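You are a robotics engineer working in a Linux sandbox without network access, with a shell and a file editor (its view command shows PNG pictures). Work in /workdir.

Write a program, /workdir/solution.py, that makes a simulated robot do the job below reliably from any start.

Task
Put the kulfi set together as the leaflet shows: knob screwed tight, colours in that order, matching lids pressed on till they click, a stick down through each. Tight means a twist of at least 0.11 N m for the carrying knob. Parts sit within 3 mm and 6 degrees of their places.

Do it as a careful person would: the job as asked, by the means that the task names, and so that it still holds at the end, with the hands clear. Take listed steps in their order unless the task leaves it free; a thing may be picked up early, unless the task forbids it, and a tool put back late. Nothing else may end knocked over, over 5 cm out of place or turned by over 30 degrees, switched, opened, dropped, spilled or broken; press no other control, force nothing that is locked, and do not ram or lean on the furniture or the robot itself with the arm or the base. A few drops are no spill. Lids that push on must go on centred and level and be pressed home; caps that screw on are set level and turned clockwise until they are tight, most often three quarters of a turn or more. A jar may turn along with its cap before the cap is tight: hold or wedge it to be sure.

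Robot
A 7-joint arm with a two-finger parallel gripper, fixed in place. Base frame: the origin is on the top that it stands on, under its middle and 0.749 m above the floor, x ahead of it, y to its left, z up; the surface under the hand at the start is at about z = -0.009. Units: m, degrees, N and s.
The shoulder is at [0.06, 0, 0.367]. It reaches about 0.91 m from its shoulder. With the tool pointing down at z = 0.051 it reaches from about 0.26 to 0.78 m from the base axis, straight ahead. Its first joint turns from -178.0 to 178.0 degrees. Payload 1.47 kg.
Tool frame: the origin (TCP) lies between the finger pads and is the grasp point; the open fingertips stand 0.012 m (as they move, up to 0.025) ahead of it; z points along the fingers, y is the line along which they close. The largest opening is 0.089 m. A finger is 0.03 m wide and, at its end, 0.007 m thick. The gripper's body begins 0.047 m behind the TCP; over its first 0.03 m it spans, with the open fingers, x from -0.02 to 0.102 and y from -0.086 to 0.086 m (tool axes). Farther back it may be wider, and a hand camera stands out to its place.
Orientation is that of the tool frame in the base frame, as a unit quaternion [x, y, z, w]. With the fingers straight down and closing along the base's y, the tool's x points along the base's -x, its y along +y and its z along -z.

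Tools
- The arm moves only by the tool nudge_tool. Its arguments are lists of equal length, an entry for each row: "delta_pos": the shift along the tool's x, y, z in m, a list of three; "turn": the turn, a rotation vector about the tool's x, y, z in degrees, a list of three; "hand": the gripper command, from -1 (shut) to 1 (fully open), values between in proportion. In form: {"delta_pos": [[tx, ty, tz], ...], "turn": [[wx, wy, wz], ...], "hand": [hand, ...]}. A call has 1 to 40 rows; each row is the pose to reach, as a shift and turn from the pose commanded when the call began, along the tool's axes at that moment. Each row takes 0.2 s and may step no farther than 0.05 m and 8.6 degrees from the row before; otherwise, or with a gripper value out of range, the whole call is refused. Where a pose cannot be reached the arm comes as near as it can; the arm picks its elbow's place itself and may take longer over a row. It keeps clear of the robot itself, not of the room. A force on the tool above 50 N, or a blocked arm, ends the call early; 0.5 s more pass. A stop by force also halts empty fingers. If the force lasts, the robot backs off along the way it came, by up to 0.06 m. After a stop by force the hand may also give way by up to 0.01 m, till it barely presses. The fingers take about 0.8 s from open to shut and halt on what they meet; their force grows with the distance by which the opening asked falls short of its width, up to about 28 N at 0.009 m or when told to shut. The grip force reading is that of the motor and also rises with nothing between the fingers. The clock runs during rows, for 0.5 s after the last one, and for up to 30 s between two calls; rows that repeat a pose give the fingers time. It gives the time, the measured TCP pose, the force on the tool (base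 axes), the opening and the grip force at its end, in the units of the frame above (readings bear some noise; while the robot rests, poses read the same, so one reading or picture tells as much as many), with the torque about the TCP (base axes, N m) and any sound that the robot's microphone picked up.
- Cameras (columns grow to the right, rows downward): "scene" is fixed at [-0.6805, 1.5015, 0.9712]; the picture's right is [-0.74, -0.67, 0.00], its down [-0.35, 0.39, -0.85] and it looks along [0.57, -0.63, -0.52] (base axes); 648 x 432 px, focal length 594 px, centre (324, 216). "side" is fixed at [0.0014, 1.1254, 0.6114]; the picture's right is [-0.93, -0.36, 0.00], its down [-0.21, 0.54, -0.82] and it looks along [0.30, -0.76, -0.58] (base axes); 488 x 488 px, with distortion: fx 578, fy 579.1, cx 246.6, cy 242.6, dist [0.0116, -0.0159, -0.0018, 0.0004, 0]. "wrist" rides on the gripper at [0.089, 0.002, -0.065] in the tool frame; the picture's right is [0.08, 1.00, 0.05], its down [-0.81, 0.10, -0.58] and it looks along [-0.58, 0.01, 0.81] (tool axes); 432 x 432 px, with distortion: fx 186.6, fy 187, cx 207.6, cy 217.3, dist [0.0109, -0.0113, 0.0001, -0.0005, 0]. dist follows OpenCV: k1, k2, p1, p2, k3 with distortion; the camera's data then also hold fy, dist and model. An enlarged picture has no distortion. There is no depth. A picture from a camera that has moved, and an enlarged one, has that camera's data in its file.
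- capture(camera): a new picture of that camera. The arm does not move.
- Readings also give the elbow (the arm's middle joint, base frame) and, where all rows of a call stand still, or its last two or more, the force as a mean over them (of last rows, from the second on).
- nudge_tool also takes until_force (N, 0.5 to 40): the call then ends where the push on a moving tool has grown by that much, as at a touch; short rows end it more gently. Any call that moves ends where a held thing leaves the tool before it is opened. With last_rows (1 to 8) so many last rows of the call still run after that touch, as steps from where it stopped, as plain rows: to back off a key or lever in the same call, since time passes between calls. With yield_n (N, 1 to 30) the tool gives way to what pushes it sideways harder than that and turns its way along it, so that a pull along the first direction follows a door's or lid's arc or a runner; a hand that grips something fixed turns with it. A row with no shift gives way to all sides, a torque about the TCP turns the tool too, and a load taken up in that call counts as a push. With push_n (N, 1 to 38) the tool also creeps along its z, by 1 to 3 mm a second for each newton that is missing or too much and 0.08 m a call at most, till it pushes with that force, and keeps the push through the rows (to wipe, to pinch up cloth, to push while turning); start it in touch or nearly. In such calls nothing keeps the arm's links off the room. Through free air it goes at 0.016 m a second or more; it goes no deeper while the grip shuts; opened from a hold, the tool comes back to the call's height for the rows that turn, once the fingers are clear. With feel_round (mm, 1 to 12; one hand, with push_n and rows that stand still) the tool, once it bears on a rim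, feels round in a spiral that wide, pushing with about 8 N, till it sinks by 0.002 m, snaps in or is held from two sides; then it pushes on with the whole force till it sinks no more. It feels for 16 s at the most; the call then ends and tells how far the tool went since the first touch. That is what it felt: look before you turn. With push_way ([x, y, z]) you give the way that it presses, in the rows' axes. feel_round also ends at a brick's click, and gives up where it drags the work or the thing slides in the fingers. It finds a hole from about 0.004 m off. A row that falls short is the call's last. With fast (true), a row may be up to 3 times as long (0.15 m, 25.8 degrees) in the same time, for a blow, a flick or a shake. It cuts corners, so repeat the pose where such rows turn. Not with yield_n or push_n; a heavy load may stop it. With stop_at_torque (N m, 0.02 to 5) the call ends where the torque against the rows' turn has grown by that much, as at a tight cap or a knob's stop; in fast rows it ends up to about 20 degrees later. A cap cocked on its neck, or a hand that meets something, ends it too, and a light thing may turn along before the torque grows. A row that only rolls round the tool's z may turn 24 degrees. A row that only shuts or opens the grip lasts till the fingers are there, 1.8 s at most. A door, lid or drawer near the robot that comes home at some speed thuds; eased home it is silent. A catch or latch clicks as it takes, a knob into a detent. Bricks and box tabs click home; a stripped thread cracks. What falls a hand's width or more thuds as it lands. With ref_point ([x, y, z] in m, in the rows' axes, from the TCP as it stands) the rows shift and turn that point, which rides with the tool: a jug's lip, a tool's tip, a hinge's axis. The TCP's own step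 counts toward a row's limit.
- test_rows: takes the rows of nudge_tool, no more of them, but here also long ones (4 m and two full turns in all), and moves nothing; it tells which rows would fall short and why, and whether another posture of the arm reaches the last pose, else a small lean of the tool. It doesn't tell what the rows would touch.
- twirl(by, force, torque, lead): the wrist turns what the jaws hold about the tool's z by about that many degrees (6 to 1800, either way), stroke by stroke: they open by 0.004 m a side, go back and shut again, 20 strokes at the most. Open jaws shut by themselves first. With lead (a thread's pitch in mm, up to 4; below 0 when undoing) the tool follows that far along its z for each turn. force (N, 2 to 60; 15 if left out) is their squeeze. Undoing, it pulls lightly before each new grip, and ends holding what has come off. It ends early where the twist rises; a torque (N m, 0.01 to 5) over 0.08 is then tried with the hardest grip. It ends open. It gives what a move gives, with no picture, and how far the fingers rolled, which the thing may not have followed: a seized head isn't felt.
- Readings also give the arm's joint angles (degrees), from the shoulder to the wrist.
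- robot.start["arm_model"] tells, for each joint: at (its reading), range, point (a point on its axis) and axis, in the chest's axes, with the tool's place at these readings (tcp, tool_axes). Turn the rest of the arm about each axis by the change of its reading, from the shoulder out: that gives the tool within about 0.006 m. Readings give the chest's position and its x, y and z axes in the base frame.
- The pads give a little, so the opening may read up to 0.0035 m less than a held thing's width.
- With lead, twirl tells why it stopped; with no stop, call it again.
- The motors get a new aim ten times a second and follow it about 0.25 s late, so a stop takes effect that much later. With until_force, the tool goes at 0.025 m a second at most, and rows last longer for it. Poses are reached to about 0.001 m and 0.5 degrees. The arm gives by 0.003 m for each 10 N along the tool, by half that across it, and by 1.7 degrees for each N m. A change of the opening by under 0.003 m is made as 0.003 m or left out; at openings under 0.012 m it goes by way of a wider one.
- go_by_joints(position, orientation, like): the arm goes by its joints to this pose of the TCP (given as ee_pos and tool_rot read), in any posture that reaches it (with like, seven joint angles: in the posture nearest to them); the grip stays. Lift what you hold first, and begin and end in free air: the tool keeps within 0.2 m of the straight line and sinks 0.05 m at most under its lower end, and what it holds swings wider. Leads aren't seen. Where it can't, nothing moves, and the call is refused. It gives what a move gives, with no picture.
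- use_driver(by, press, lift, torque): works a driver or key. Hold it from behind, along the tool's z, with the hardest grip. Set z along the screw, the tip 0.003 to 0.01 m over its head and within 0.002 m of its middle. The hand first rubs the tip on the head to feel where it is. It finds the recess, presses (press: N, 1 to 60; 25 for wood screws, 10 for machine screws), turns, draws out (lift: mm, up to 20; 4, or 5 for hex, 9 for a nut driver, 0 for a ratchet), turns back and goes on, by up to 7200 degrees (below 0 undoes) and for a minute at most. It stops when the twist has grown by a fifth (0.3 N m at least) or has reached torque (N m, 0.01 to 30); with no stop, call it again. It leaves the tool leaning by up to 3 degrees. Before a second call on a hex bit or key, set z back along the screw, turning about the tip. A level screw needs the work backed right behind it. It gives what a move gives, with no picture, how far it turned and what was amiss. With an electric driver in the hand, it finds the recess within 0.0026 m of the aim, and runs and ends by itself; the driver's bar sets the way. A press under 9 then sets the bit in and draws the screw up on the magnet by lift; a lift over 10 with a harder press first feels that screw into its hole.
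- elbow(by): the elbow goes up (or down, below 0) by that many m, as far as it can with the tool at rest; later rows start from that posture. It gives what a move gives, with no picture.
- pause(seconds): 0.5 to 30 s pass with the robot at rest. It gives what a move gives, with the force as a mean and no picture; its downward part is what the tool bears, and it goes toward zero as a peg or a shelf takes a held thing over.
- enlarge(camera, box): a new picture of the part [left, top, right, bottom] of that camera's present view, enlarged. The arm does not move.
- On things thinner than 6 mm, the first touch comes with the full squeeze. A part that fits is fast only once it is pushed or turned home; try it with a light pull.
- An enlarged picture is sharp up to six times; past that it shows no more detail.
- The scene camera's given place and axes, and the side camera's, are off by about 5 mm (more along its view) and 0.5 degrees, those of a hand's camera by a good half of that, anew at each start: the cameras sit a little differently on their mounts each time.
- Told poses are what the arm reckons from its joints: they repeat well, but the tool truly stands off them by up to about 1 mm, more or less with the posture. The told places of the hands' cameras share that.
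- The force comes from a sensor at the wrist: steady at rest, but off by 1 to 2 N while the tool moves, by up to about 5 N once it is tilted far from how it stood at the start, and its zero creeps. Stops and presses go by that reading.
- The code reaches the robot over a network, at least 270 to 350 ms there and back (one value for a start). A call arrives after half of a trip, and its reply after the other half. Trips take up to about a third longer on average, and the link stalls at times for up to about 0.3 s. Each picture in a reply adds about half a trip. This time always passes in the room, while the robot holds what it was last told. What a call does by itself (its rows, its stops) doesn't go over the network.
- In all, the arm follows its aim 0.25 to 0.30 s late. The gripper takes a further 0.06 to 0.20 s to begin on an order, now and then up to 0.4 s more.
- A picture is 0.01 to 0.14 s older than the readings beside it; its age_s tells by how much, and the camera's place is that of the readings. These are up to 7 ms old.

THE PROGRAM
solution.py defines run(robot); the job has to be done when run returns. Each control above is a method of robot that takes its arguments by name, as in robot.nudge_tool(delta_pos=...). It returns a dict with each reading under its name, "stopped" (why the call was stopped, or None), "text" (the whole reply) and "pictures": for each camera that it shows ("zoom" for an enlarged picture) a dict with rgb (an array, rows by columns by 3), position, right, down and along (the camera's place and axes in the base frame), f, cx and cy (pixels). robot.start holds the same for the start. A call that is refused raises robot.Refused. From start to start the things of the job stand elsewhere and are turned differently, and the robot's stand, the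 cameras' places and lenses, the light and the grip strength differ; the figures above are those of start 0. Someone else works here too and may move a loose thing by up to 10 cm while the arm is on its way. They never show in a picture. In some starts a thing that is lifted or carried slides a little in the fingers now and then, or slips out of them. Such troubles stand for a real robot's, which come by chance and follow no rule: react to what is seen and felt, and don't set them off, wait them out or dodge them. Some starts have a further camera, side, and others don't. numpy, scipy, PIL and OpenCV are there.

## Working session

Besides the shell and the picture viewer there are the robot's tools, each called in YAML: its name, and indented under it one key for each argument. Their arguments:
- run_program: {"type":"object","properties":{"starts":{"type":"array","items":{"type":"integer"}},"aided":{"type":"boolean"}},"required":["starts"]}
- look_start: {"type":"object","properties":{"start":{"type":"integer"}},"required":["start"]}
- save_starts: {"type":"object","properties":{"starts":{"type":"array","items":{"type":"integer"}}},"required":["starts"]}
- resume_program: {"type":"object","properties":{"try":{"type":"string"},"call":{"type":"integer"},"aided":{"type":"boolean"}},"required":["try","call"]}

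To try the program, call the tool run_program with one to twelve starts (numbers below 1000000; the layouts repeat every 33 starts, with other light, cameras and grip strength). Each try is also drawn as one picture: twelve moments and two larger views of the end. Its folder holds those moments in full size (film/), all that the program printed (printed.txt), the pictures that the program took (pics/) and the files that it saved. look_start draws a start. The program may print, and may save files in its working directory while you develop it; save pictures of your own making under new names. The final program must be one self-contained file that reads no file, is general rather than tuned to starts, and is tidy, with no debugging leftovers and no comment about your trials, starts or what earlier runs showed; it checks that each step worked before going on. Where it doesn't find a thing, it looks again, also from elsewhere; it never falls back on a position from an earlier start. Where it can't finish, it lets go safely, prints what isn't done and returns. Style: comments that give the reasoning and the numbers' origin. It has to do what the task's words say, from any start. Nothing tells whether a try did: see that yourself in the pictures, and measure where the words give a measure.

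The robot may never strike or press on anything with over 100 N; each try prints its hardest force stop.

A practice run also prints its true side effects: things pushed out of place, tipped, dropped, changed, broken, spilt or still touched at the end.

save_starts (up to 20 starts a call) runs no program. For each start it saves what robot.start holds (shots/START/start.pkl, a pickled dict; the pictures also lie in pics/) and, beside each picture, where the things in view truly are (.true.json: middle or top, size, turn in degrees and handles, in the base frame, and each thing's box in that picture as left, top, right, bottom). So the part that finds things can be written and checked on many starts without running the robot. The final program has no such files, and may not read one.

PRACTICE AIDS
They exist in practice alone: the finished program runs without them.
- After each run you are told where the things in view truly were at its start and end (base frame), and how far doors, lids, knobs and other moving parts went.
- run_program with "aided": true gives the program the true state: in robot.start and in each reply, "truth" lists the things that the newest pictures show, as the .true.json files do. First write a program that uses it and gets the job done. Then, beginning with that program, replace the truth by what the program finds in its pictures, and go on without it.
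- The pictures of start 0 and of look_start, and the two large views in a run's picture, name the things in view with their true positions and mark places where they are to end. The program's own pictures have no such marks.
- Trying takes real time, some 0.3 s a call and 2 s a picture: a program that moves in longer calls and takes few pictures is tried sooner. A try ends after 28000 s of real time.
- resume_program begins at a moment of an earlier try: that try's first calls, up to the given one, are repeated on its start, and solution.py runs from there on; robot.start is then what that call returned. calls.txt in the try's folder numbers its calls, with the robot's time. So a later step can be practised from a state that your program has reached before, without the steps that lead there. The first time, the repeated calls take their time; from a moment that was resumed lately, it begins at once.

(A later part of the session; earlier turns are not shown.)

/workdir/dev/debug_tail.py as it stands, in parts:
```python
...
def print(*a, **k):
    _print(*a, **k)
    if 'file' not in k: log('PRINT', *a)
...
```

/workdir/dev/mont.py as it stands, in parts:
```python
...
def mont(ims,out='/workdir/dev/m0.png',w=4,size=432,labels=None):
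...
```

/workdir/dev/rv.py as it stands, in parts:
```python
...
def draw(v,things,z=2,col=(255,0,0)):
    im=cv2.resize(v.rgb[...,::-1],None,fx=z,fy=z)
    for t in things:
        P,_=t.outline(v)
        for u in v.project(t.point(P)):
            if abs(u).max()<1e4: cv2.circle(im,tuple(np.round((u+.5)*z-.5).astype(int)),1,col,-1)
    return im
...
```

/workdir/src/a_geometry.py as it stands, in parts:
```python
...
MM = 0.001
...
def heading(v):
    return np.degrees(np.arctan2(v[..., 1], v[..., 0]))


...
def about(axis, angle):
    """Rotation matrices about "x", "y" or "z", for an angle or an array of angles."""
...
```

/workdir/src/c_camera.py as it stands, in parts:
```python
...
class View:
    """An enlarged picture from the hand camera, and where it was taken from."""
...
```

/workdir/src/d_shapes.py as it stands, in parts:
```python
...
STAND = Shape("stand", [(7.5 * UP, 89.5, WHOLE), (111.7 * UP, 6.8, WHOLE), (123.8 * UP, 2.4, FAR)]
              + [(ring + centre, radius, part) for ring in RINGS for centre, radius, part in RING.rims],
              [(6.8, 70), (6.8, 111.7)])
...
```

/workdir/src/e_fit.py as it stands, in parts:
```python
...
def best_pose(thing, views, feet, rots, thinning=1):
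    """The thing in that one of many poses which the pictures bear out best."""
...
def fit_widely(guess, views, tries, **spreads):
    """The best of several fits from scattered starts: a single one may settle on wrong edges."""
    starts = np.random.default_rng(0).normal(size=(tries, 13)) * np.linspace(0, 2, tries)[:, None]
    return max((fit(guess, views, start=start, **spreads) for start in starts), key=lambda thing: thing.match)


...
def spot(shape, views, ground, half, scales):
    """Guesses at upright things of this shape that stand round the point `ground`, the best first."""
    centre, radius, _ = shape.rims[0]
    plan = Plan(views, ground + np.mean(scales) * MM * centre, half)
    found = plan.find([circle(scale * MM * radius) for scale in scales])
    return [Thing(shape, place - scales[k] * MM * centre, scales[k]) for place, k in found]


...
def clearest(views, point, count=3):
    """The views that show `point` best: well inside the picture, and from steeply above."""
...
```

```bash
cd /workdir; cat src/d_*.py src/c_*.py; cat dev/debug_tail.py
```

```text
# --------------------------------------------------------------------------------------- shapes

WHOLE, NEAR, FAR = 0, 1, -1     # which part of a rim stands out, as seen from the eye
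BARE = -np.inf


@dataclass(eq=False)
class Shape:
    """A kind of thing at scale 1, in mm from the middle of its foot."""
    name: str
    rims: list = ()         # level circles, the plainest first: middle, radius, the part that shows
    profile: list = ()      # its round body: radius and height, from the bottom up
    lines: list = ()        # straight edges: their two ends
    blanks: list = ()       # shapes that would show if its edges ran on where they should end

    def outline(self, eye):
        """Points on the edges that show from `eye`, and the edges' directions there."""
        points, tangents = [np.empty((0, 3))], [np.empty((0, 3))]
        for centre, radius, part in self.rims:
            spokes = toward(np.linspace(0, 360, int(10 * radius ** 0.5), endpoint=False))
            rim = centre + radius * spokes
            shows = part * dot(eye - rim, spokes) >= 0
            points.append(rim[shows])
            tangents.append(np.cross(UP, spokes[shows]))
        lines = [np.array(ends, float) for ends in self.lines]
        for (r0, z0), (r1, z1) in zip(self.profile, self.profile[1:]):
            cosine = (r0 + (r1 - r0) * (eye[2] - z0) / max(z1 - z0, 1e-6)) / max(norm(level(eye)), 1e-6)
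            if abs(cosine) < 1:
                for spoke in toward(heading(eye) + np.degrees(np.arccos(cosine)) * np.array([1, -1])):
                    lines.append((r0 * spoke + z0 * UP, r1 * spoke + z1 * UP))
        for a, b in lines:
            points.append(np.linspace(a, b, int(2 + 2 * norm(b - a) ** 0.5))[1:-1])
            tangents.append(np.broadcast_to(unit(b - a), points[-1].shape))
        points, tangents = np.concatenate(points), np.concatenate(tangents)
        shows = ~self.hides(points, eye)
        return points[shows], tangents[shows]

    def hides(self, points, eye):
        """Whether its body stands between these points on it and the eye."""
        rays = points + np.geomspace(1, 50, 12)[:, None, None] * unit(eye - points)
        radii, heights = np.transpose(self.profile or [(0, 0)])
        return (norm(level(rays)) < np.interp(rays[..., 2], heights, radii, 0, 0) - 0.05).any(axis=0)


@dataclass(eq=False)
class Thing:
    """A shape at a place."""
    shape: Shape
    foot: np.ndarray
    scale: float = 1.0
    rot: np.ndarray = field(default_factory=lambda: np.eye(3))
    colour: str = ""
    sunk: float = BARE      # up to this height (mm) it is hidden in what holds it
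    match: float = 0.0      # the share of its outline that the pictures bore out

    @property
    def name(self):
        return f"{self.colour} {self.shape.name}".strip()

    @property
    def axis(self):
        return self.rot[:, 2]

    @property
    def head(self):
        """The middle of its plainest rim."""
        return self.point(self.shape.rims[0][0])

    @property
    def middle(self):
        return self.rim_points().mean(axis=0)

    @property
    def bottom(self):
        return self.rim_points()[:, 2].min()

    @property
    def tilt(self):
        return angle_between(self.axis, UP)

    @property
    def lying(self):
        return self.tilt > 45

    @property
    def waist(self):
        return self.point(HANDLING[self.shape].waist * UP)

    @property
    def width(self):
        return self.scale * MM * HANDLING[self.shape].width

    def same(self, other):
        """Whether two sightings are of one part; two parts of a kind are never this close."""
        return other.shape is self.shape and norm(other.middle - self.middle) < 0.02

    def point(self, local):
        return self.foot + self.scale * MM * np.asarray(local) @ self.rot.T

    def local(self, point):
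        return (point - self.foot) @ self.rot / (self.scale * MM)

    def moved(self, shift, rot=np.eye(3), pivot=np.zeros(3)):
        return replace(self, foot=pivot + shift + rot @ (self.foot - pivot), rot=rot @ self.rot)

    def outline(self, view):
        points, tangents = self.shape.outline(self.local(view.eye))
        return points[points[:, 2] > self.sunk], tangents[points[:, 2] > self.sunk]

    def rim_points(self):
        spokes = toward(np.arange(0, 360, 15))
        circles = [rim[:2] for rim in self.shape.rims] + [(z * UP, radius) for radius, z in self.shape.profile[1:-1]]
        return self.point(np.concatenate([centre + radius * spokes for centre, radius in circles]))


# All measures were taken from close views.  The set comes in sizes some percent apart, all of its
# parts alike, so one scale is found from the stand.
RINGS = 64.3 * toward(np.arange(0, 360, 60))
RING = Shape("ring", [(65.8 * UP, 24.5, WHOLE), (65.8 * UP, 20.9, FAR), (62.3 * UP, 19.6, FAR), (64.3 * UP, 19.6, NEAR)])
STAND = Shape("stand", [(7.5 * UP, 89.5, WHOLE), (111.7 * UP, 6.8, WHOLE), (123.8 * UP, 2.4, FAR)]
              + [(ring + centre, radius, part) for ring in RINGS for centre, radius, part in RING.rims],
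              [(6.8, 70), (6.8, 111.7)])
KNOB = Shape("knob", [(31.6 * UP, 15.6, WHOLE), (35.8 * UP, 11.75, WHOLE), (18.6 * UP, 15.6, WHOLE), (0 * UP, 8.9, WHOLE)],
             [(8.9, 0), (8.9, 13), (15.6, 18.6), (15.6, 31.6), (11.75, 35.8)])
MOULD = Shape("mould", [(98 * UP, 20.1, WHOLE), (96.7 * UP, 22, FAR), (0 * UP, 12.9, WHOLE)],
              [(12.9, 0), (22, 88.5), (22, 96.7)])
LID = Shape("lid", [(11 * UP, 25.45, WHOLE), (0 * UP, 25.45, WHOLE), (22.5 * UP, 7, WHOLE), (22.5 * UP, 5.45, WHOLE)],
            [(25.45, 0), (25.45, 11), (7, 11), (7, 22.5)])
STICK = Shape("stick", [(151 * UP, 1.9, WHOLE), (0 * UP, 1.9, WHOLE)], [(2.4, z) for z in np.linspace(1.5, 149.5, 7)],
              blanks=[Shape("", profile=[(2.4, z), (2.4, z + 25)]) for z in (-25, 151)])

HOLES = np.array([(x, y, 34) for x in (0, -45.3, 45.3) for y in (-17.1, 17.1)])
HOLE_DEPTH = 30
BLOCK_TOP = [(-59.2, -31.1, 34), (59.2, -31.1, 34), (59.2, 31.1, 34), (-59.2, 31.1, 34)]
BLOCK = Shape("block", [(hole, 3.6, NEAR) for hole in HOLES], lines=list(zip(BLOCK_TOP, np.roll(BLOCK_TOP, 1, axis=0))))

# The leaflet: x runs to the reader's right and y up the sheet, which leans back.
LEAFLET_SLOPE = about("x", 60)
LEAFLET_ROWS = (3, 11, 98, 186, 273, 305)
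LEAFLET = Shape("leaflet", lines=[((-200, y, 0), (200, y, 0)) for y in LEAFLET_ROWS]
                + [((x, 11, 0), (x, 273, 0)) for x in (-210, -201, -67, 67, 201, 210)])
BLANK_PAPER = [(x, y, 0) for x in (-85, -50, 50, 85) for y in (45, 135, 235)]
STEP_MOULDS = [[(118, 240, 0), (151, 227, 0)], [(-153, 144, 0), (-116, 153, 0)], [(1, 154, 0), (-1, 132, 0)]]
FROM_ABOVE = (135, 48, 0) + 25 * toward(np.arange(0, 360, 60))


@dataclass
class Handling:
    """How a part is gripped and where it goes, in mm."""
    waist: float        # the height at which the pads bear on it
    width: float        # its width there
    depth: float        # how far the fingertips go past that
    squeeze: float      # how far under that width the fingers are told to go
    lift: float         # how high the hand hovers over it, and lifts it straight
    seat: float         # its foot's height over the foot of what carries it
    entry: float        # how deep it goes into or over that
    play: float         # how far off the middle it still goes in
    fallen: float       # the tilt at which it comes to rest after a fall, in degrees


# The thin moulds get about 15 N; the other parts are solid where they are gripped.
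HANDLING = {
    KNOB: Handling(waist=25, width=31.2, depth=12, squeeze=10, lift=75, seat=117.7, entry=6.1, play=0.8, fallen=71),
    MOULD: Handling(waist=92, width=44, depth=12, squeeze=5.5, lift=115, seat=8, entry=58, play=2, fallen=84),
    LID: Handling(waist=18, width=14.2, depth=5, squeeze=10, lift=70, seat=91.3, entry=6.7, play=1.5, fallen=0),
    STICK: Handling(waist=134, width=4.8, depth=6, squeeze=10, lift=70, seat=-87, entry=110, play=2.5, fallen=90)}


def seat_on(stack, shape):
    """A part of this shape as it sits when it has just been set on the stack.

    A stack is the stand or a ring, with the colour that it takes, and then the parts fitted on it.
    """
    handling, carrier = HANDLING[shape], stack[-1]
    foot = carrier.point((handling.seat + handling.entry) * UP) - carrier.scale * MM * handling.entry * UP
    return Thing(shape, foot, carrier.scale, colour="" if shape is STICK else stack[0].colour,
                 sunk=handling.entry if shape in (MOULD, STICK) else BARE)


NEXT_PART = {STAND: KNOB, RING: MOULD, MOULD: LID, LID: STICK}
# --------------------------------------------------------------------------------------- camera

def edge_field(rgb):
    """The edges' direction at each pixel as (cos, sin) of twice its normal's angle.

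    Its length is near 1 on any clear edge, faint or strong, and near 0 on grain and plain faces, so
    that neither the light nor the colours count.
    """
    smooth = cv2.GaussianBlur(rgb.astype(np.float32), (0, 0), 0.8)
    gx, gy = (cv2.Scharr(smooth, -1, *order, scale=1 / 32) for order in ((1, 0), (0, 1)))
    xx, yy, xy = dot(gx, gx), dot(gy, gy), dot(gx, gy)
    return np.dstack([xx - yy, 2 * xy]) / (xx + yy + 6.0 ** 2)[..., None]


def sample(image, pixels):
    """The image's values at pixels (..., 2), 0 outside."""
    flat = np.asarray(pixels, np.float32).reshape(-1, 2)
    padded = np.resize(flat, (len(flat) // 1024 + 1, 1024, 2))      # remap takes no very long rows
    values = cv2.remap(image, padded, None, cv2.INTER_LINEAR).reshape(-1, *image.shape[2:])
    return values[:len(flat)].reshape(pixels.shape[:-1] + image.shape[2:])


class View:
    """An enlarged picture from the hand camera, and where it was taken from."""

    def __init__(self, picture, mount_error):
        self.rgb = picture["rgb"]
        self.focal = picture["f"]
        self.centre = np.array([picture["cx"], picture["cy"]]) - 0.5    # to the pixels' middles
        self.told_eye = np.array(picture["position"])
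        self.told_axes = np.array([picture["right"], picture["down"], picture["along"]]).T
        self.smooth = cv2.GaussianBlur(self.rgb.astype(np.float32), (0, 0), 0.7)
        self.edges = edge_field(self.rgb)
        self.correct(mount_error)

    def correct(self, mount_error):
        """Allow for the camera's shift (m) and turn on its bracket, both in its own axes."""
        self.mount_error = mount_error
        self.eye = self.told_eye + self.told_axes @ mount_error[:3]
        self.axes = self.told_axes @ Rotation.from_rotvec(mount_error[3:], degrees=True).as_matrix()

    def project(self, points):
        local = (points - self.eye) @ self.axes
        return self.centre + self.focal * local[..., :2] / np.maximum(local[..., 2:], 1e-3)

    def inside(self, pixels):
        return np.all((pixels > 3) & (pixels < np.array(self.rgb.shape[1::-1]) - 4), axis=-1)

    def trace(self, points, tangents):
        """Pixels of points on curves, and the curves' normals in the picture."""
        pixels = self.project(points)
        return pixels, unit(self.project(points + 1e-4 * tangents) - pixels)[..., ::-1] * [1, -1]

    def pixels_per_m(self, point):
        return self.focal / max((point - self.eye) @ self.axes[:, 2], 0.02)


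class Camera:
    """The camera on the hand."""

    # The open fingers come into view 44 degrees from the tool's z, and the narrowest lens ends 7
    # degrees the other way; this is the middle of what lies between.
    GAZE = about("y", -18) @ UP

    def __init__(self, robot, arm):
        self.robot, self.arm = robot, arm
        picture = robot.capture(camera="wrist")["pictures"]["wrist"]
        self.lens = View(picture, np.zeros(6))
        self.place = (self.lens.eye - arm.pos) @ arm.rot
        self.axes = arm.rot.T @ self.lens.axes
        self.mount_error = np.zeros(6)

    def zoom(self, target, radius):
        """An enlarged picture of the ball round `target`."""
        arm, size = self.arm, np.array(self.lens.rgb.shape[1::-1])
        local = ((target - arm.pos) @ arm.rot - self.place) @ self.axes
        rim = local + radius * toward(np.arange(0, 360, 30)) @ swing(UP, local).T
        pixels = self.lens.centre + self.lens.focal * rim[:, :2] / np.maximum(rim[:, 2:], 1e-3)
        low, high = np.clip(pixels.min(axis=0), 0, size), np.clip(pixels.max(axis=0), 0, size)
        half = np.clip((high - low).max() / 2, size.min() / 12, size.min() / 2 - 1)     # sixfold at most
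        middle = np.clip((low + high) / 2, half + 0.5, size - half - 0.5)
        reply = self.robot.enlarge(camera="wrist", box=[*(middle - half).tolist(), *(middle + half).tolist()])
        return View(reply["pictures"]["zoom"], self.mount_error)

    def standpoint(self, target, rot, distance):
        """Where the TCP has to be for the camera to gaze at `target` from this distance."""
        return target - rot @ (self.place + distance * self.GAZE)




# ======== debug
import time as _time, pickle as _pickle, traceback as _tb, os as _os
np.set_printoptions(precision=1, suppress=True, linewidth=200)
_LOG = open('log.txt', 'w'); _REC = []; _S = {'n': 0, 't': 0, 't0': _time.time()}
def log(*a): print(f"[{_S['n']} {_S['t']:.0f}s]", *a, file=_LOG, flush=True)
class _Spy:
    def __init__(s, r): s.r = r; s.start = r.start; s.Refused = r.Refused
    def __getattr__(s, k):
        def f(**kw):
            try: R = getattr(s.r, k)(**kw)
            except s.r.Refused as e: log('REFUSED', k, e, np.round(kw.get('like', 0))); raise
            _S['n'] += 1; _S['t'] = R.get('t', _S['t'])
            if R.get('heard'): log('heard', R['heard'], R['ee_pos'], R['finger_gap'])
            if R.get('stopped') and 'asked' not in R['stopped'] or 'out of reach' in R['text'] or 'fall short' in R['text']: log('TEXT', k, R['ee_pos'], R['finger_gap'], R['force'], R['text'].split('chest axes')[-1].split('\n', 1)[-1][:400].replace('\n', ' | '))
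            return R
        return f
def _show(t): return f"{t.name} {t.foot*1000} tilt {angle_between(t.axis, UP):.1f} m {t.match:.2f}"
def _wrap(cls, name, after=None, before=None):
    g = getattr(cls, name)
    def f(s, *a, **k):
        if before: log(name + '>', before(s, *a, **k))
        r = g(s, *a, **k)
        if after: log(name, after(s, r, *a, **k))
        return r
    setattr(cls, name, f)
def _pic(v): return dict(rgb=v.rgb, f=v.focal, cx=v.centre[0]+.5, cy=v.centre[1]+.5, position=v.told_eye, right=v.told_axes[:,0], down=v.told_axes[:,1], along=v.told_axes[:,2], mount=v.mount_error)
def _th(t): return dict(vars(t), shape=t.shape.name)
_fw = fit_widely
def fit_widely(guess, views, tries, **k):
    r = _fw(guess, views, tries, **k); who = _tb.extract_stack()[-2].name
    if who == '<listcomp>': who = _tb.extract_stack()[-3].name
    if who == 'measure': who += '_' + _tb.extract_stack()[-3].name
    if who not in ('find_stand', 'strays'):
        ax = k.get('axes', _S['job'].arm.rot)
        log(f'  #{len(_REC)}', who, _show(r), 'd(tool)', (r.head - guess.head) @ ax * 1000, 'turn', rotation_vector(r.rot @ guess.rot.T) @ ax)
        _REC.append(dict(who=who, guess=_th(guess), seen=_th(r), view=_pic(views[0]), k=k, pos=_S['job'].arm.pos, rot=_S['job'].arm.rot, gap=_S['job'].arm.opening))
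    return r
_fs = fit_held_stick
def fit_held_stick(guess, view, rot):
    r = _fs(guess, view, rot)
    log(f'  #{len(_REC)}', 'heldstick', _show(r), 'dfoot(tool)', (r.foot - guess.foot) @ rot * 1000, 'turn', rotation_vector(r.rot @ guess.rot.T) @ rot)
    _REC.append(dict(who='heldstick', guess=_th(guess), seen=_th(r), view=_pic(view), k={}, pos=_S['job'].arm.pos, rot=rot, gap=_S['job'].arm.opening))
    return r
_wrap(Job, 'study', lambda s, r: f"{_show(s.scene.stand)} s {s.scene.scale:.3f} mount {s.camera.mount_error*[1000,1000,1000,10,10,10]} {s.scene.step_colours}")
_wrap(Scene, 'take_stock', lambda s, r, v, held=None: _REC.append(dict(who='stock', views=[_pic(x) for x in v], stacks=[[_th(t) for t in k] for k in s.stacks], white=s.white, leaflet=_th(s.leaflet))) or f'#{len(_REC)-1}' + ''.join('\n      ' + _show(t) for t in s.loose))
_wrap(Scene, 'follow_stand', lambda s, r, v, h: _show(s.stand) + f' yaw {heading(s.stand.rot[:,0]):.1f}')
_wrap(Job, 'approach', lambda s, r, R: f"at {s.arm.joints.round()}", lambda s, R: f"grip {R.grip*1000} yaw {wrap(R.yaw-heading(R.grip-SHOULDER)):.0f} lean {R.lean:.0f} q {R.joints.round()}")
_wrap(Job, 'recheck', lambda s, r, p: _show(r))
_wrap(Job, 'look_round', lambda s, r, sh, a: str([len(k) for k in s.scene.stacks]) + ''.join('\n      * ' + _show(t) for t in s.scene.loose if t.shape is sh))
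_wrap(Job, 'put_back', lambda s, r: f'{s.arm.pos*1000}')
_wrap(Job, 'close', lambda s, r, p: f"opening {s.arm.opening*1000:.1f} of {p.scale*HANDLING[p.shape].width:.1f} held {s.held.foot*1000} F {s.arm.force} q {s.arm.joints.round()}")
_wrap(Job, 'lower', lambda s, r, seat, o: f"{r} off {o*1000} foot-seat {(s.carried().foot-seat.foot)*1000} F {s.arm.force-s.free_force} q {s.arm.joints.round()}")
_wrap(Job, 'press', lambda s, r: f"{r} F {s.arm.force-s.free_force} max {_S.pop('F', 0)}", lambda s: _S.pop('F', 0) is None or '')
_wrap(Job, 'screw', lambda s, r, k: f"{r} M {_S['M']*100} F {s.arm.force} z {s.arm.pos*1000}")
_wrap(Job, 'persist', None, lambda s, k, sh: f"======== {k[0].colour} {sh.name} r {norm(level(k[0].foot-SHOULDER)):.3f} real {_time.time()-_S['t0']:.0f}")
_rd = Arm.read
def _read(s, R):
    _rd(s, R)
    if norm(s.force) > norm(_S.get('F', np.zeros(3))): _S['F'] = s.force
    if s.moment[2] > _S.get('M', np.zeros(3))[2]: _S['M'] = s.moment
Arm.read = _read
def _si(s, *a):
    Exception.__init__(s, *a); log('SETBACK', type(s).__name__, *a); _print(_S['n'], *a)
Setback.__init__ = _si
_ji = Job.__init__
def _init(s, r): _S['job'] = s; _ji(s, r)
Job.__init__ = _init
_run = run; _print = print
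def print(*a, **k):
    _print(*a, **k)
    if 'file' not in k: log('PRINT', *a)
def run(robot):
    try: _run(_Spy(robot))
    except Exception: log(_tb.format_exc()); _print(_tb.format_exc()[-200:])
    finally: _pickle.dump(_REC, open('rec.pkl', 'wb')); log('end real', _time.time() - _S['t0'])
```

```bash
cd /workdir; ls runs/031_start213 runs/031_start213/pics | head -40; grep -v REFUSED runs/031_start213/log.txt | head -60; cat runs/031_start213/printed.txt | tail; for r in runs/031_*; do echo $r $(grep -c snap $r/log.txt); done
```

```text
runs/031_start213:
calls.txt
film
film.png
log.txt
pics
printed.txt
rec.pkl
solution.py

runs/031_start213/pics:
000_scene.json
000_scene.png
000_side.json
000_side.png
000_wrist.json
000_wrist.png
001_wrist.json
001_wrist.png
007_zoom.json
007_zoom.png
009_zoom.json
009_zoom.png
012_zoom.json
012_zoom.png
013_zoom.json
013_zoom.png
017_zoom.json
017_zoom.png
018_zoom.json
018_zoom.png
023_zoom.json
023_zoom.png
024_zoom.json
024_zoom.png
028_zoom.json
028_zoom.png
029_zoom.json
029_zoom.png
033_zoom.json
[48 59s] SETBACK Setback the stand is not in sight
[92 114s] SETBACK Setback the stand is not in sight
[137 172s] SETBACK Setback the stand is not in sight
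[182 228s] SETBACK Setback the stand is not in sight
[182 228s] PRINT Stopped: the stand is not in sight.  Not fitted: all
[182 228s] end real 256.09916615486145
48 the stand is not in sight
92 the stand is not in sight
137 the stand is not in sight
182 the stand is not in sight
Stopped: the stand is not in sight.  Not fitted: all
runs/031_start132 6
runs/031_start208 6
runs/031_start209 6
runs/031_start211 6
runs/031_start212 6
runs/031_start213 0
runs/031_start214 6
runs/031_start215 6
runs/031_start219 3
runs/031_start220 6
runs/031_start221 6
runs/031_start222 6
```

```bash
cd /workdir; sed -n 1,52p runs/031_start213/calls.txt | cut -c1-100; ls runs/031_start213/pics | grep png | tr '\n' ' '; cat runs/031_start213/pics/007_zoom.json; cat dev/ld.py dev/rv.py dev/mont.py dev/ed.py dev/mk.sh
```

```text
1 0.2 s capture
2 2.0 s nudge_tool
3 5.8 s go_by_joints
4 9.5 s go_by_joints
5 10.8 s pause
6 11.1 s enlarge
7 11.7 s enlarge
8 13.7 s go_by_joints
9 15.1 s pause
10 15.4 s enlarge
11 15.9 s enlarge
12 18.4 s go_by_joints
13 19.8 s pause
14 20.1 s enlarge
15 20.7 s enlarge
16 23.9 s go_by_joints
17 26.0 s go_by_joints
18 27.3 s pause
19 27.6 s enlarge
20 28.1 s enlarge
21 29.9 s go_by_joints
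22 31.3 s pause
23 31.7 s enlarge
24 32.2 s enlarge
25 34.9 s go_by_joints
26 36.2 s pause
27 36.6 s enlarge
28 37.1 s enlarge
29 39.0 s go_by_joints
30 40.3 s pause
31 40.8 s enlarge
32 41.3 s enlarge
33 43.9 s go_by_joints
34 45.3 s pause
35 45.6 s enlarge
36 46.2 s enlarge
37 48.0 s go_by_joints
38 49.4 s pause
39 49.8 s enlarge
40 50.4 s enlarge
41 53.1 s go_by_joints
42 54.5 s pause
43 54.8 s enlarge
44 55.4 s enlarge
45 57.4 s go_by_joints
46 58.8 s pause
47 59.2 s enlarge
48 59.6 s enlarge
49 66.9 s go_by_joints
50 68.2 s pause
51 68.6 s enlarge
52 69.1 s enlarge
000_scene.png 000_side.png 000_wrist.png 001_wrist.png 007_zoom.png 009_zoom.png 012_zoom.png 013_zoom.png 017_zoom.png 018_zoom.png 023_zoom.png 024_zoom.png 028_zoom.png 029_zoom.png 033_zoom.png 034_zoom.png 037_zoom.png 038_zoom.png 042_zoom.png 043_zoom.png 047_zoom.png 048_zoom.png 052_zoom.png 053_zoom.png 057_zoom.png 058_zoom.png 062_zoom.png 063_zoom.png 067_zoom.png 068_zoom.png 071_zoom.png 072_zoom.png 076_zoom.png 077_zoom.png 081_zoom.png 082_zoom.png 085_zoom.png 086_zoom.png 090_zoom.png 091_zoom.png 095_zoom.png 096_zoom.png 100_zoom.png 101_zoom.png 105_zoom.png 106_zoom.png 109_zoom.png 110_zoom.png 114_zoom.png 115_zoom.png 118_zoom.png 120_zoom.png 123_zoom.png 124_zoom.png 129_zoom.png 130_zoom.png 134_zoom.png 135_zoom.png 138_zoom.png 139_zoom.png 143_zoom.png 144_zoom.png 147_zoom.png 148_zoom.png 152_zoom.png 153_zoom.png 156_zoom.png 157_zoom.png 160_zoom.png 161_zoom.png 165_zoom.png 166_zoom.png 170_zoom.png 171_zoom.png 174_zoom.png 175_zoom.png 179_zoom.png 180_zoom.png 183_zoom.png 184_zoom.png 187_zoom.png 188_zoom.png 192_zoom.png 193_zoom.png 196_zoom.png 197_zoom.png 202_zoom.png 203_zoom.png 206_zoom.png 207_zoom.png 210_zoom.png 211_zoom.png {"position": [-0.178, -0.2833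, 0.5303], "right": [-0.6174, -0.7578, 0.2109], "down": [-0.7141, 0.6525, 0.2539], "along": [-0.33, 0.0061, -0.944], "f": 387.2, "cx": 409.9, "cy": 347.6, "age_s": 0.034}import pickle,sys,numpy as np,cv2,time,glob
sys.path.insert(0,'/workdir/dev')
from mont import mont
np.set_printoptions(precision=4,suppress=True,linewidth=200)
def src(*names):
    return '\n\n'.join(open(f).read() for f in sorted(glob.glob('/workdir/src/*.py')) if not names or f.split('/')[-1][0] in names[0])
def data(k,run='019'): return pickle.load(open(f'/workdir/runs/{run}_start{k}/data.pkl','rb'))
KS=[33,36,40,45,48,52,53,61]
"""rv.py run ids... : overlays of recorded fits"""
from ld import *
exec(src())
SH={s.name:s for s in list(globals().values()) if isinstance(s,Shape)}
def th(d): return Thing(**dict(d,shape=SH[d['shape']]))
def vw(p): return View(p,p['mount'])
def rec(run): return pickle.load(open(glob.glob(f'/workdir/runs/{run}/rec.pkl')[0],'rb'))
def draw(v,things,z=2,col=(255,0,0)):
    im=cv2.resize(v.rgb[...,::-1],None,fx=z,fy=z)
    for t in things:
        P,_=t.outline(v)
        for u in v.project(t.point(P)):
            if abs(u).max()<1e4: cv2.circle(im,tuple(np.round((u+.5)*z-.5).astype(int)),1,col,-1)
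    return im
if __name__=='__main__':
    R=rec(sys.argv[1]); ims=[]
    for k in sys.argv[2:]:
        r=R[int(k)]; ims.append(draw(vw(r['view']),[th(r['seen'])]))
    mont(ims,w=min(len(ims),3),size=600)
import cv2,numpy as np,sys,glob,pickle
def mont(ims,out='/workdir/dev/m0.png',w=4,size=432,labels=None):
    T=[]
    for k,i in enumerate(ims):
        f=size/max(i.shape[:2]); j=cv2.resize(i,None,fx=f,fy=f,interpolation=cv2.INTER_AREA if f<1 else cv2.INTER_LINEAR)[:size,:size]
        if j.ndim==2: j=np.dstack([j]*3)
        t=np.zeros((size,size,3),np.uint8); t[:j.shape[0],:j.shape[1]]=j
        if labels: cv2.putText(t,str(labels[k]),(3,14),0,.5,(0,0,0),3);cv2.putText(t,str(labels[k]),(3,14),0,.5,(255,255,255),1)
        T.append(t)
    while len(T)%w: T.append(np.zeros_like(T[0]))
    cv2.imwrite(out,np.vstack([np.hstack(T[r:r+w]) for r in range(0,len(T),w)]))
if __name__=='__main__':
    fs=sys.argv[3:]; mont([cv2.imread(f) for f in fs],w=int(sys.argv[1]),size=int(sys.argv[2]),labels=[f.split('/')[-1] for f in fs])
import glob
def ed(prefix, old, new):
    f = glob.glob(f'/workdir/src/{prefix}_*.py')[0] if len(prefix) == 1 else prefix
    s = open(f).read(); assert s.count(old) == 1, (f, s.count(old), old[:80]); open(f, 'w').write(s.replace(old, new))
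#!/bin/bash
cd /workdir
python3 - "$@" <<'P'
import glob,sys
s='\n\n'.join(open(f).read() for f in sorted(glob.glob('src/*.py')))
for f in sys.argv[1:]: s+=open(f'dev/{f}_tail.py').read()
compile(s,'solution.py','exec'); open('solution.py','w').write(s); print(len(s.splitlines()),'lines')
P
```

```bash
cd /workdir/dev; cat > f1.py <<'E'
from rv import *
import json
def pics(run,a,b):
    fs=sorted(glob.glob(f'/workdir/runs/{run}/pics/*_zoom.png'),key=lambda f:int(f.split('/')[-1].split('_')[0]))[a:b]
    out=[]
    for f in fs:
        p=json.load(open(f[:-3]+'json')); p['rgb']=cv2.imread(f)[...,::-1].copy(); out.append(View(p,np.zeros(6)))
    return out
if __name__=='__main__':
    V=pics(sys.argv[1],0,22)
    G=spot(STAND,V,np.array([0.2,0,0]),0.6,np.arange(0.88,1.13,0.015))
    for g in G[:8]: print(g.foot,g.scale)
    mont([draw(v,G[:3],1) for v in V],w=6,size=300)
E
python3 f1.py 031_start213
```

```text
[ 0.278   0.039  -0.0007] 1.0900000000000003
[ 0.26   -0.2355 -0.0003] 1.0450000000000002
[ 0.1595 -0.294   0.0008] 0.895
[ 0.5075 -0.159   0.0008] 0.895
[ 0.239  -0.3015 -0.0008] 1.1050000000000002
[ 0.3365  0.318  -0.0005] 1.06
[ 0.212  -0.225  -0.0009] 1.12
[ 0.245  -0.324   0.0008] 0.895
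```

View /workdir/dev/m0.png

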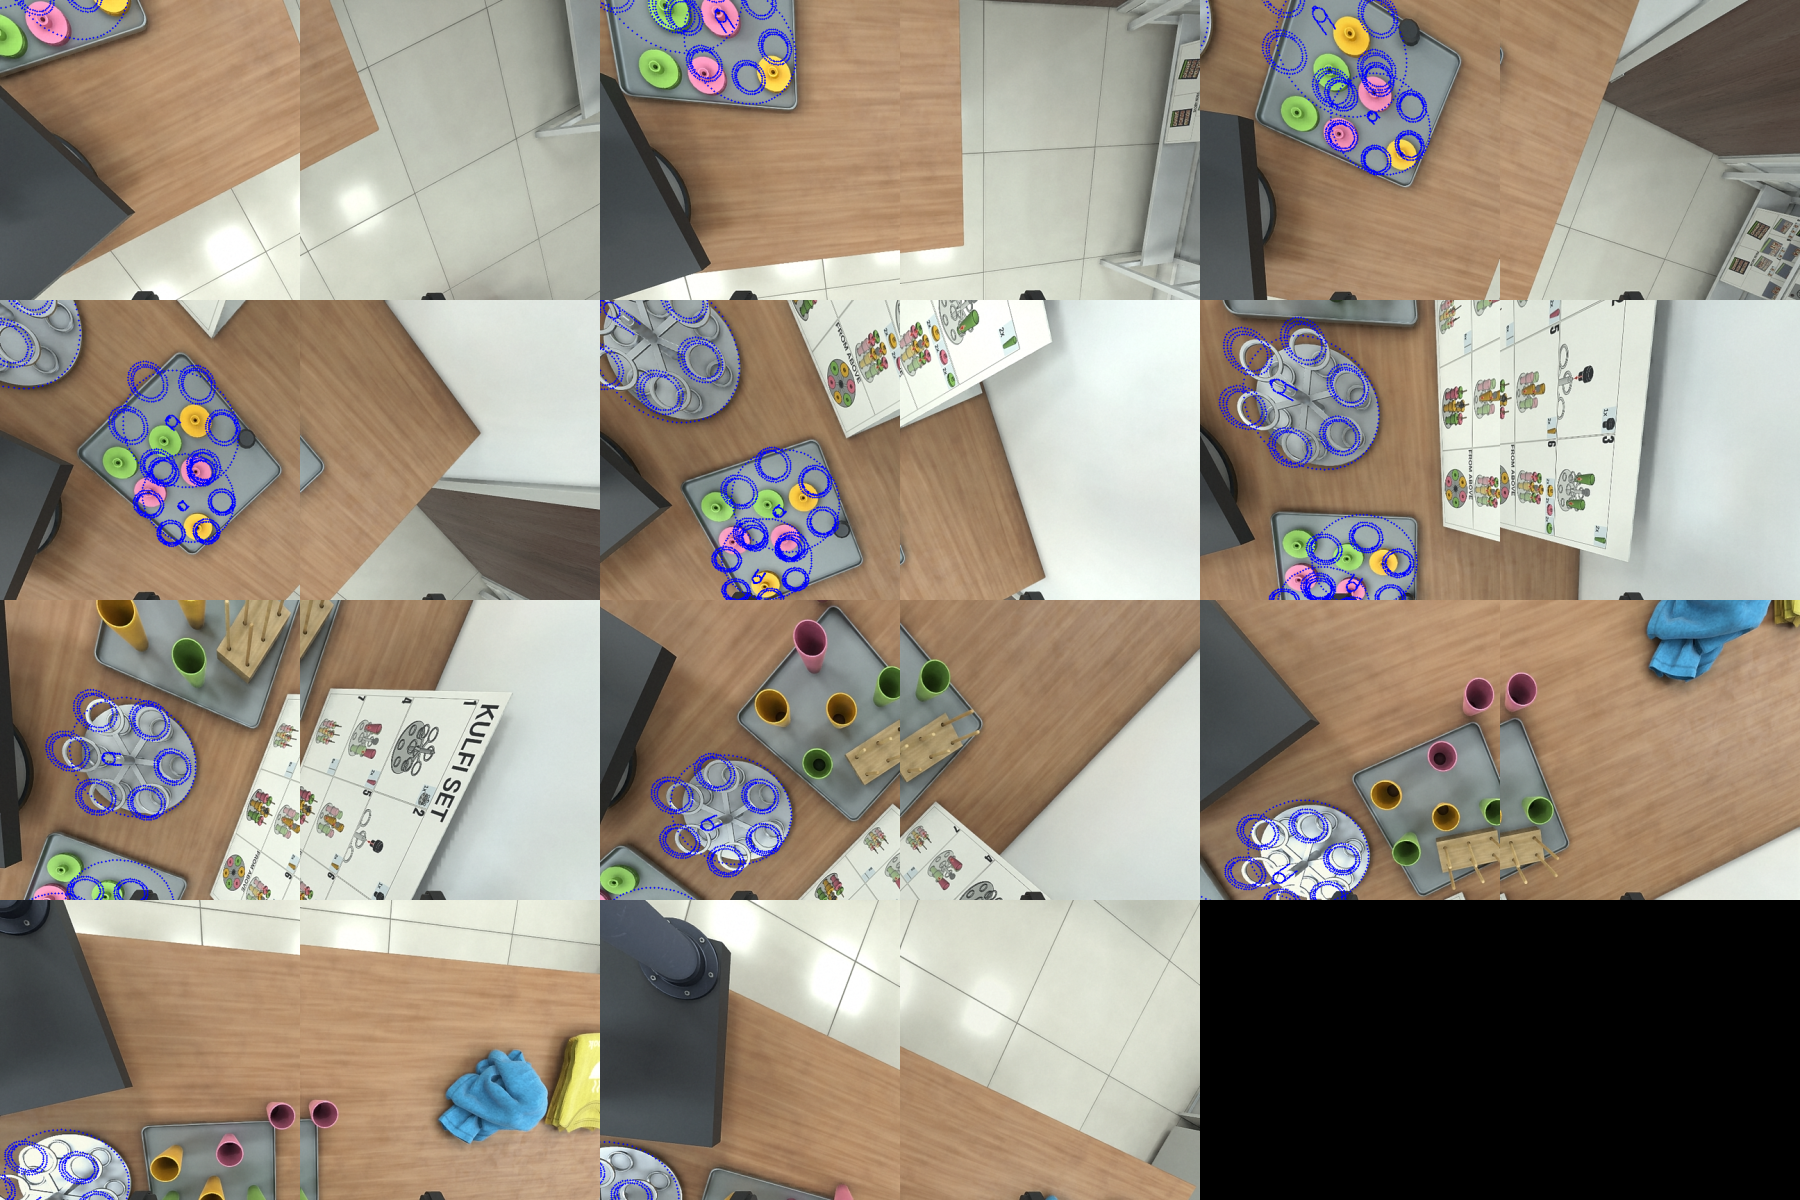

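```bash
cd /workdir/dev; cat > f2.py <<'E'
from f1 import *
for run,a in [('031_start213',0),('031_start213',22),('031_start208',0),('031_start208',22)]:
    V=pics(run,a,a+22)
    G=spot(STAND,V,np.array([0.2,0,0]),0.6,np.arange(0.88,1.13,0.015))
    for guess in G[:3]:
        near = clearest(V, guess.foot)
        g = best_pose(guess, near, guess.foot, about("z", np.arange(0, 60, 2)))
        s = fit_widely(g, near, 4, shift=4 * MM, turn=(0, 0, 3), scale=0.02)
        print(run,guess.foot,guess.scale,s.foot,s.scale,heading(s.rot[:,0]),s.match)
        if guess is G[0] and run=='031_start213' and a==0: mont([draw(v,[s],2) for v in near],w=3,size=650)
E
python3 f2.py; grep -v REFUSED ../runs/031_start208/log.txt | head -30
```

```text
031_start213 [ 0.278   0.039  -0.0007] 1.0900000000000003 [ 0.286   0.0345 -0.0004] 1.047647549643801 59.80222103003422 0.3282264277022861
031_start213 [ 0.26   -0.2355 -0.0003] 1.0450000000000002 [ 0.2573 -0.2358 -0.0088] 1.0436317489213747 46.58649102297943 0.09568018180227428
031_start213 [ 0.1595 -0.294   0.0008] 0.895 [ 0.1584 -0.2934 -0.0056] 0.8894210899637693 48.217904270021705 0.1142940059347263
031_start213 [ 0.278   0.039  -0.0007] 1.0900000000000003 [ 0.2808  0.0403 -0.0069] 1.0588826353561065 59.49242860378787 0.32922357627477816
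031_start213 [ 0.2615 -0.234  -0.0003] 1.0450000000000002 [ 0.2573 -0.2357 -0.011 ] 1.0347599446788618 49.14141805165065 0.08047967564785088
031_start213 [ 0.1565 -0.291   0.0008] 0.895 [ 0.1545 -0.2889 -0.0057] 0.903291796941358 46.247968679199495 0.13301743894353898
031_start208 [ 0.254   0.165  -0.0009] 1.12 [ 0.2556  0.1674 -0.003 ] 1.0923267069102862 19.400885523578744 0.2737212360849814
031_start208 [ 0.2765 -0.147   0.0003] 0.9550000000000001 [ 0.2757 -0.148  -0.0107] 0.9838249921552668 24.263961388362834 0.07768419473294315
031_start208 [ 0.2765 -0.0525 -0.0009] 1.12 [ 0.2745 -0.0553 -0.0084] 1.143599198442597 5.946305091233682 0.07071324993550178
031_start208 [ 0.254   0.1665 -0.0008] 1.1050000000000002 [ 0.2564  0.1698 -0.0108] 1.0704342281367696 21.6327985725619 0.5262272707168533
031_start208 [ 0.2765 -0.147   0.0003] 0.9550000000000001 [ 0.2875 -0.1555  0.0029] 0.9429930701155477 34.565069662545916 0.08277213603666364
031_start208 [0.191  0.486  0.0009] 0.88 [ 0.1957  0.4827 -0.0034] 0.9062695292811515 45.17557326251912 0.03860252539141127
[46 49s] SETBACK Setback the stand is not in sight
[106 137s] take_stock #0
      stick [366.4 449.9  -1. ] tilt 2.1 m 0.64
      stick [331.  448.6  -1.1] tilt 2.1 m 0.56
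      stick [369.  401.8  -0.9] tilt 2.3 m 0.68
      stick [332.7 400.8  -1.1] tilt 2.0 m 0.46
      stick [363.3 496.8  -1. ] tilt 3.0 m 0.55
      stick [328.2 496.2  -0.9] tilt 2.7 m 0.85
      yellow lid [ 323.  -109.9   -3.9] tilt 0.0 m 0.83
      pink lid [315.7   9.3  -4.3] tilt 0.0 m 0.80
      yellow lid [ 249.9 -177.4   -3.7] tilt 0.0 m 0.80
      pink lid [ 386.7 -143.9   -4.4] tilt 0.0 m 0.80
      green lid [ 223.9 -113.8   -5. ] tilt 0.0 m 0.77
      green lid [204.   -2.7  -5.1] tilt 0.0 m 0.75
      black knob [385.4  14.5  -5.5] tilt 0.0 m 0.79
      yellow mould [250.6 364.5  -5.1] tilt 0.0 m 0.92
      yellow mould [277.2 516.6  -4.9] tilt 0.0 m 0.92
      pink mould [179.4 369.9  -3.6] tilt 0.0 m 0.91
      green mould [ 76.  502.6 -12.4] tilt 0.0 m 0.87
      green mould [256.1 424.   -8.6] tilt 0.0 m 0.81
      pink mould [ 72.1 580.2  -9.4] tilt 0.0 m 0.76
[106 137s] study black stand [256.6 169.9  -9.6] tilt 0.0 m 0.77 s 1.051 mount [-0.6  2.  -5.8  2.1  1.5 -3.6] ['yellow', 'pink', 'green']
[106 137s] persist> ======== black knob r 0.260 real 191
[107 159s] approach> grip [386.4  14.1  33.4] yaw -22 lean -5 q [  2. -17.  -1. 147.   2.  55.  20.]
[110 167s] approach at [  2.   6.  -1. 153.   4.  25.  17.]
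[111 167s]   #1 recheck black knob [385.2  14.4  -5.1] tilt 0.0 m 0.60 d(tool) [-0.2  0.2 -0.3] turn [0. 0. 0.]
[111 167s] recheck black knob [385.2  14.4  -5.1] tilt 0.0 m 0.60
[113 169s]   #2 measure_straddle black knob [385.5  14.4  -4.8] tilt 0.2 m 0.67 d(tool) [ 0.2 -0.2 -0.3] turn [-0.1  0.1  0. ]
[115 174s] close opening 33.3 of 32.8 held [ 2.4 -0.1 39.1] F [ 0.5 -0.   0.1] q [  1.  22.   2. 152.   8.  10.  15.]
[115 174s] approach> grip [257.4 170.6 153. ] yaw -1 lean -5 q [ 39. -33.   1. 159.   1.  59.   0.]
```

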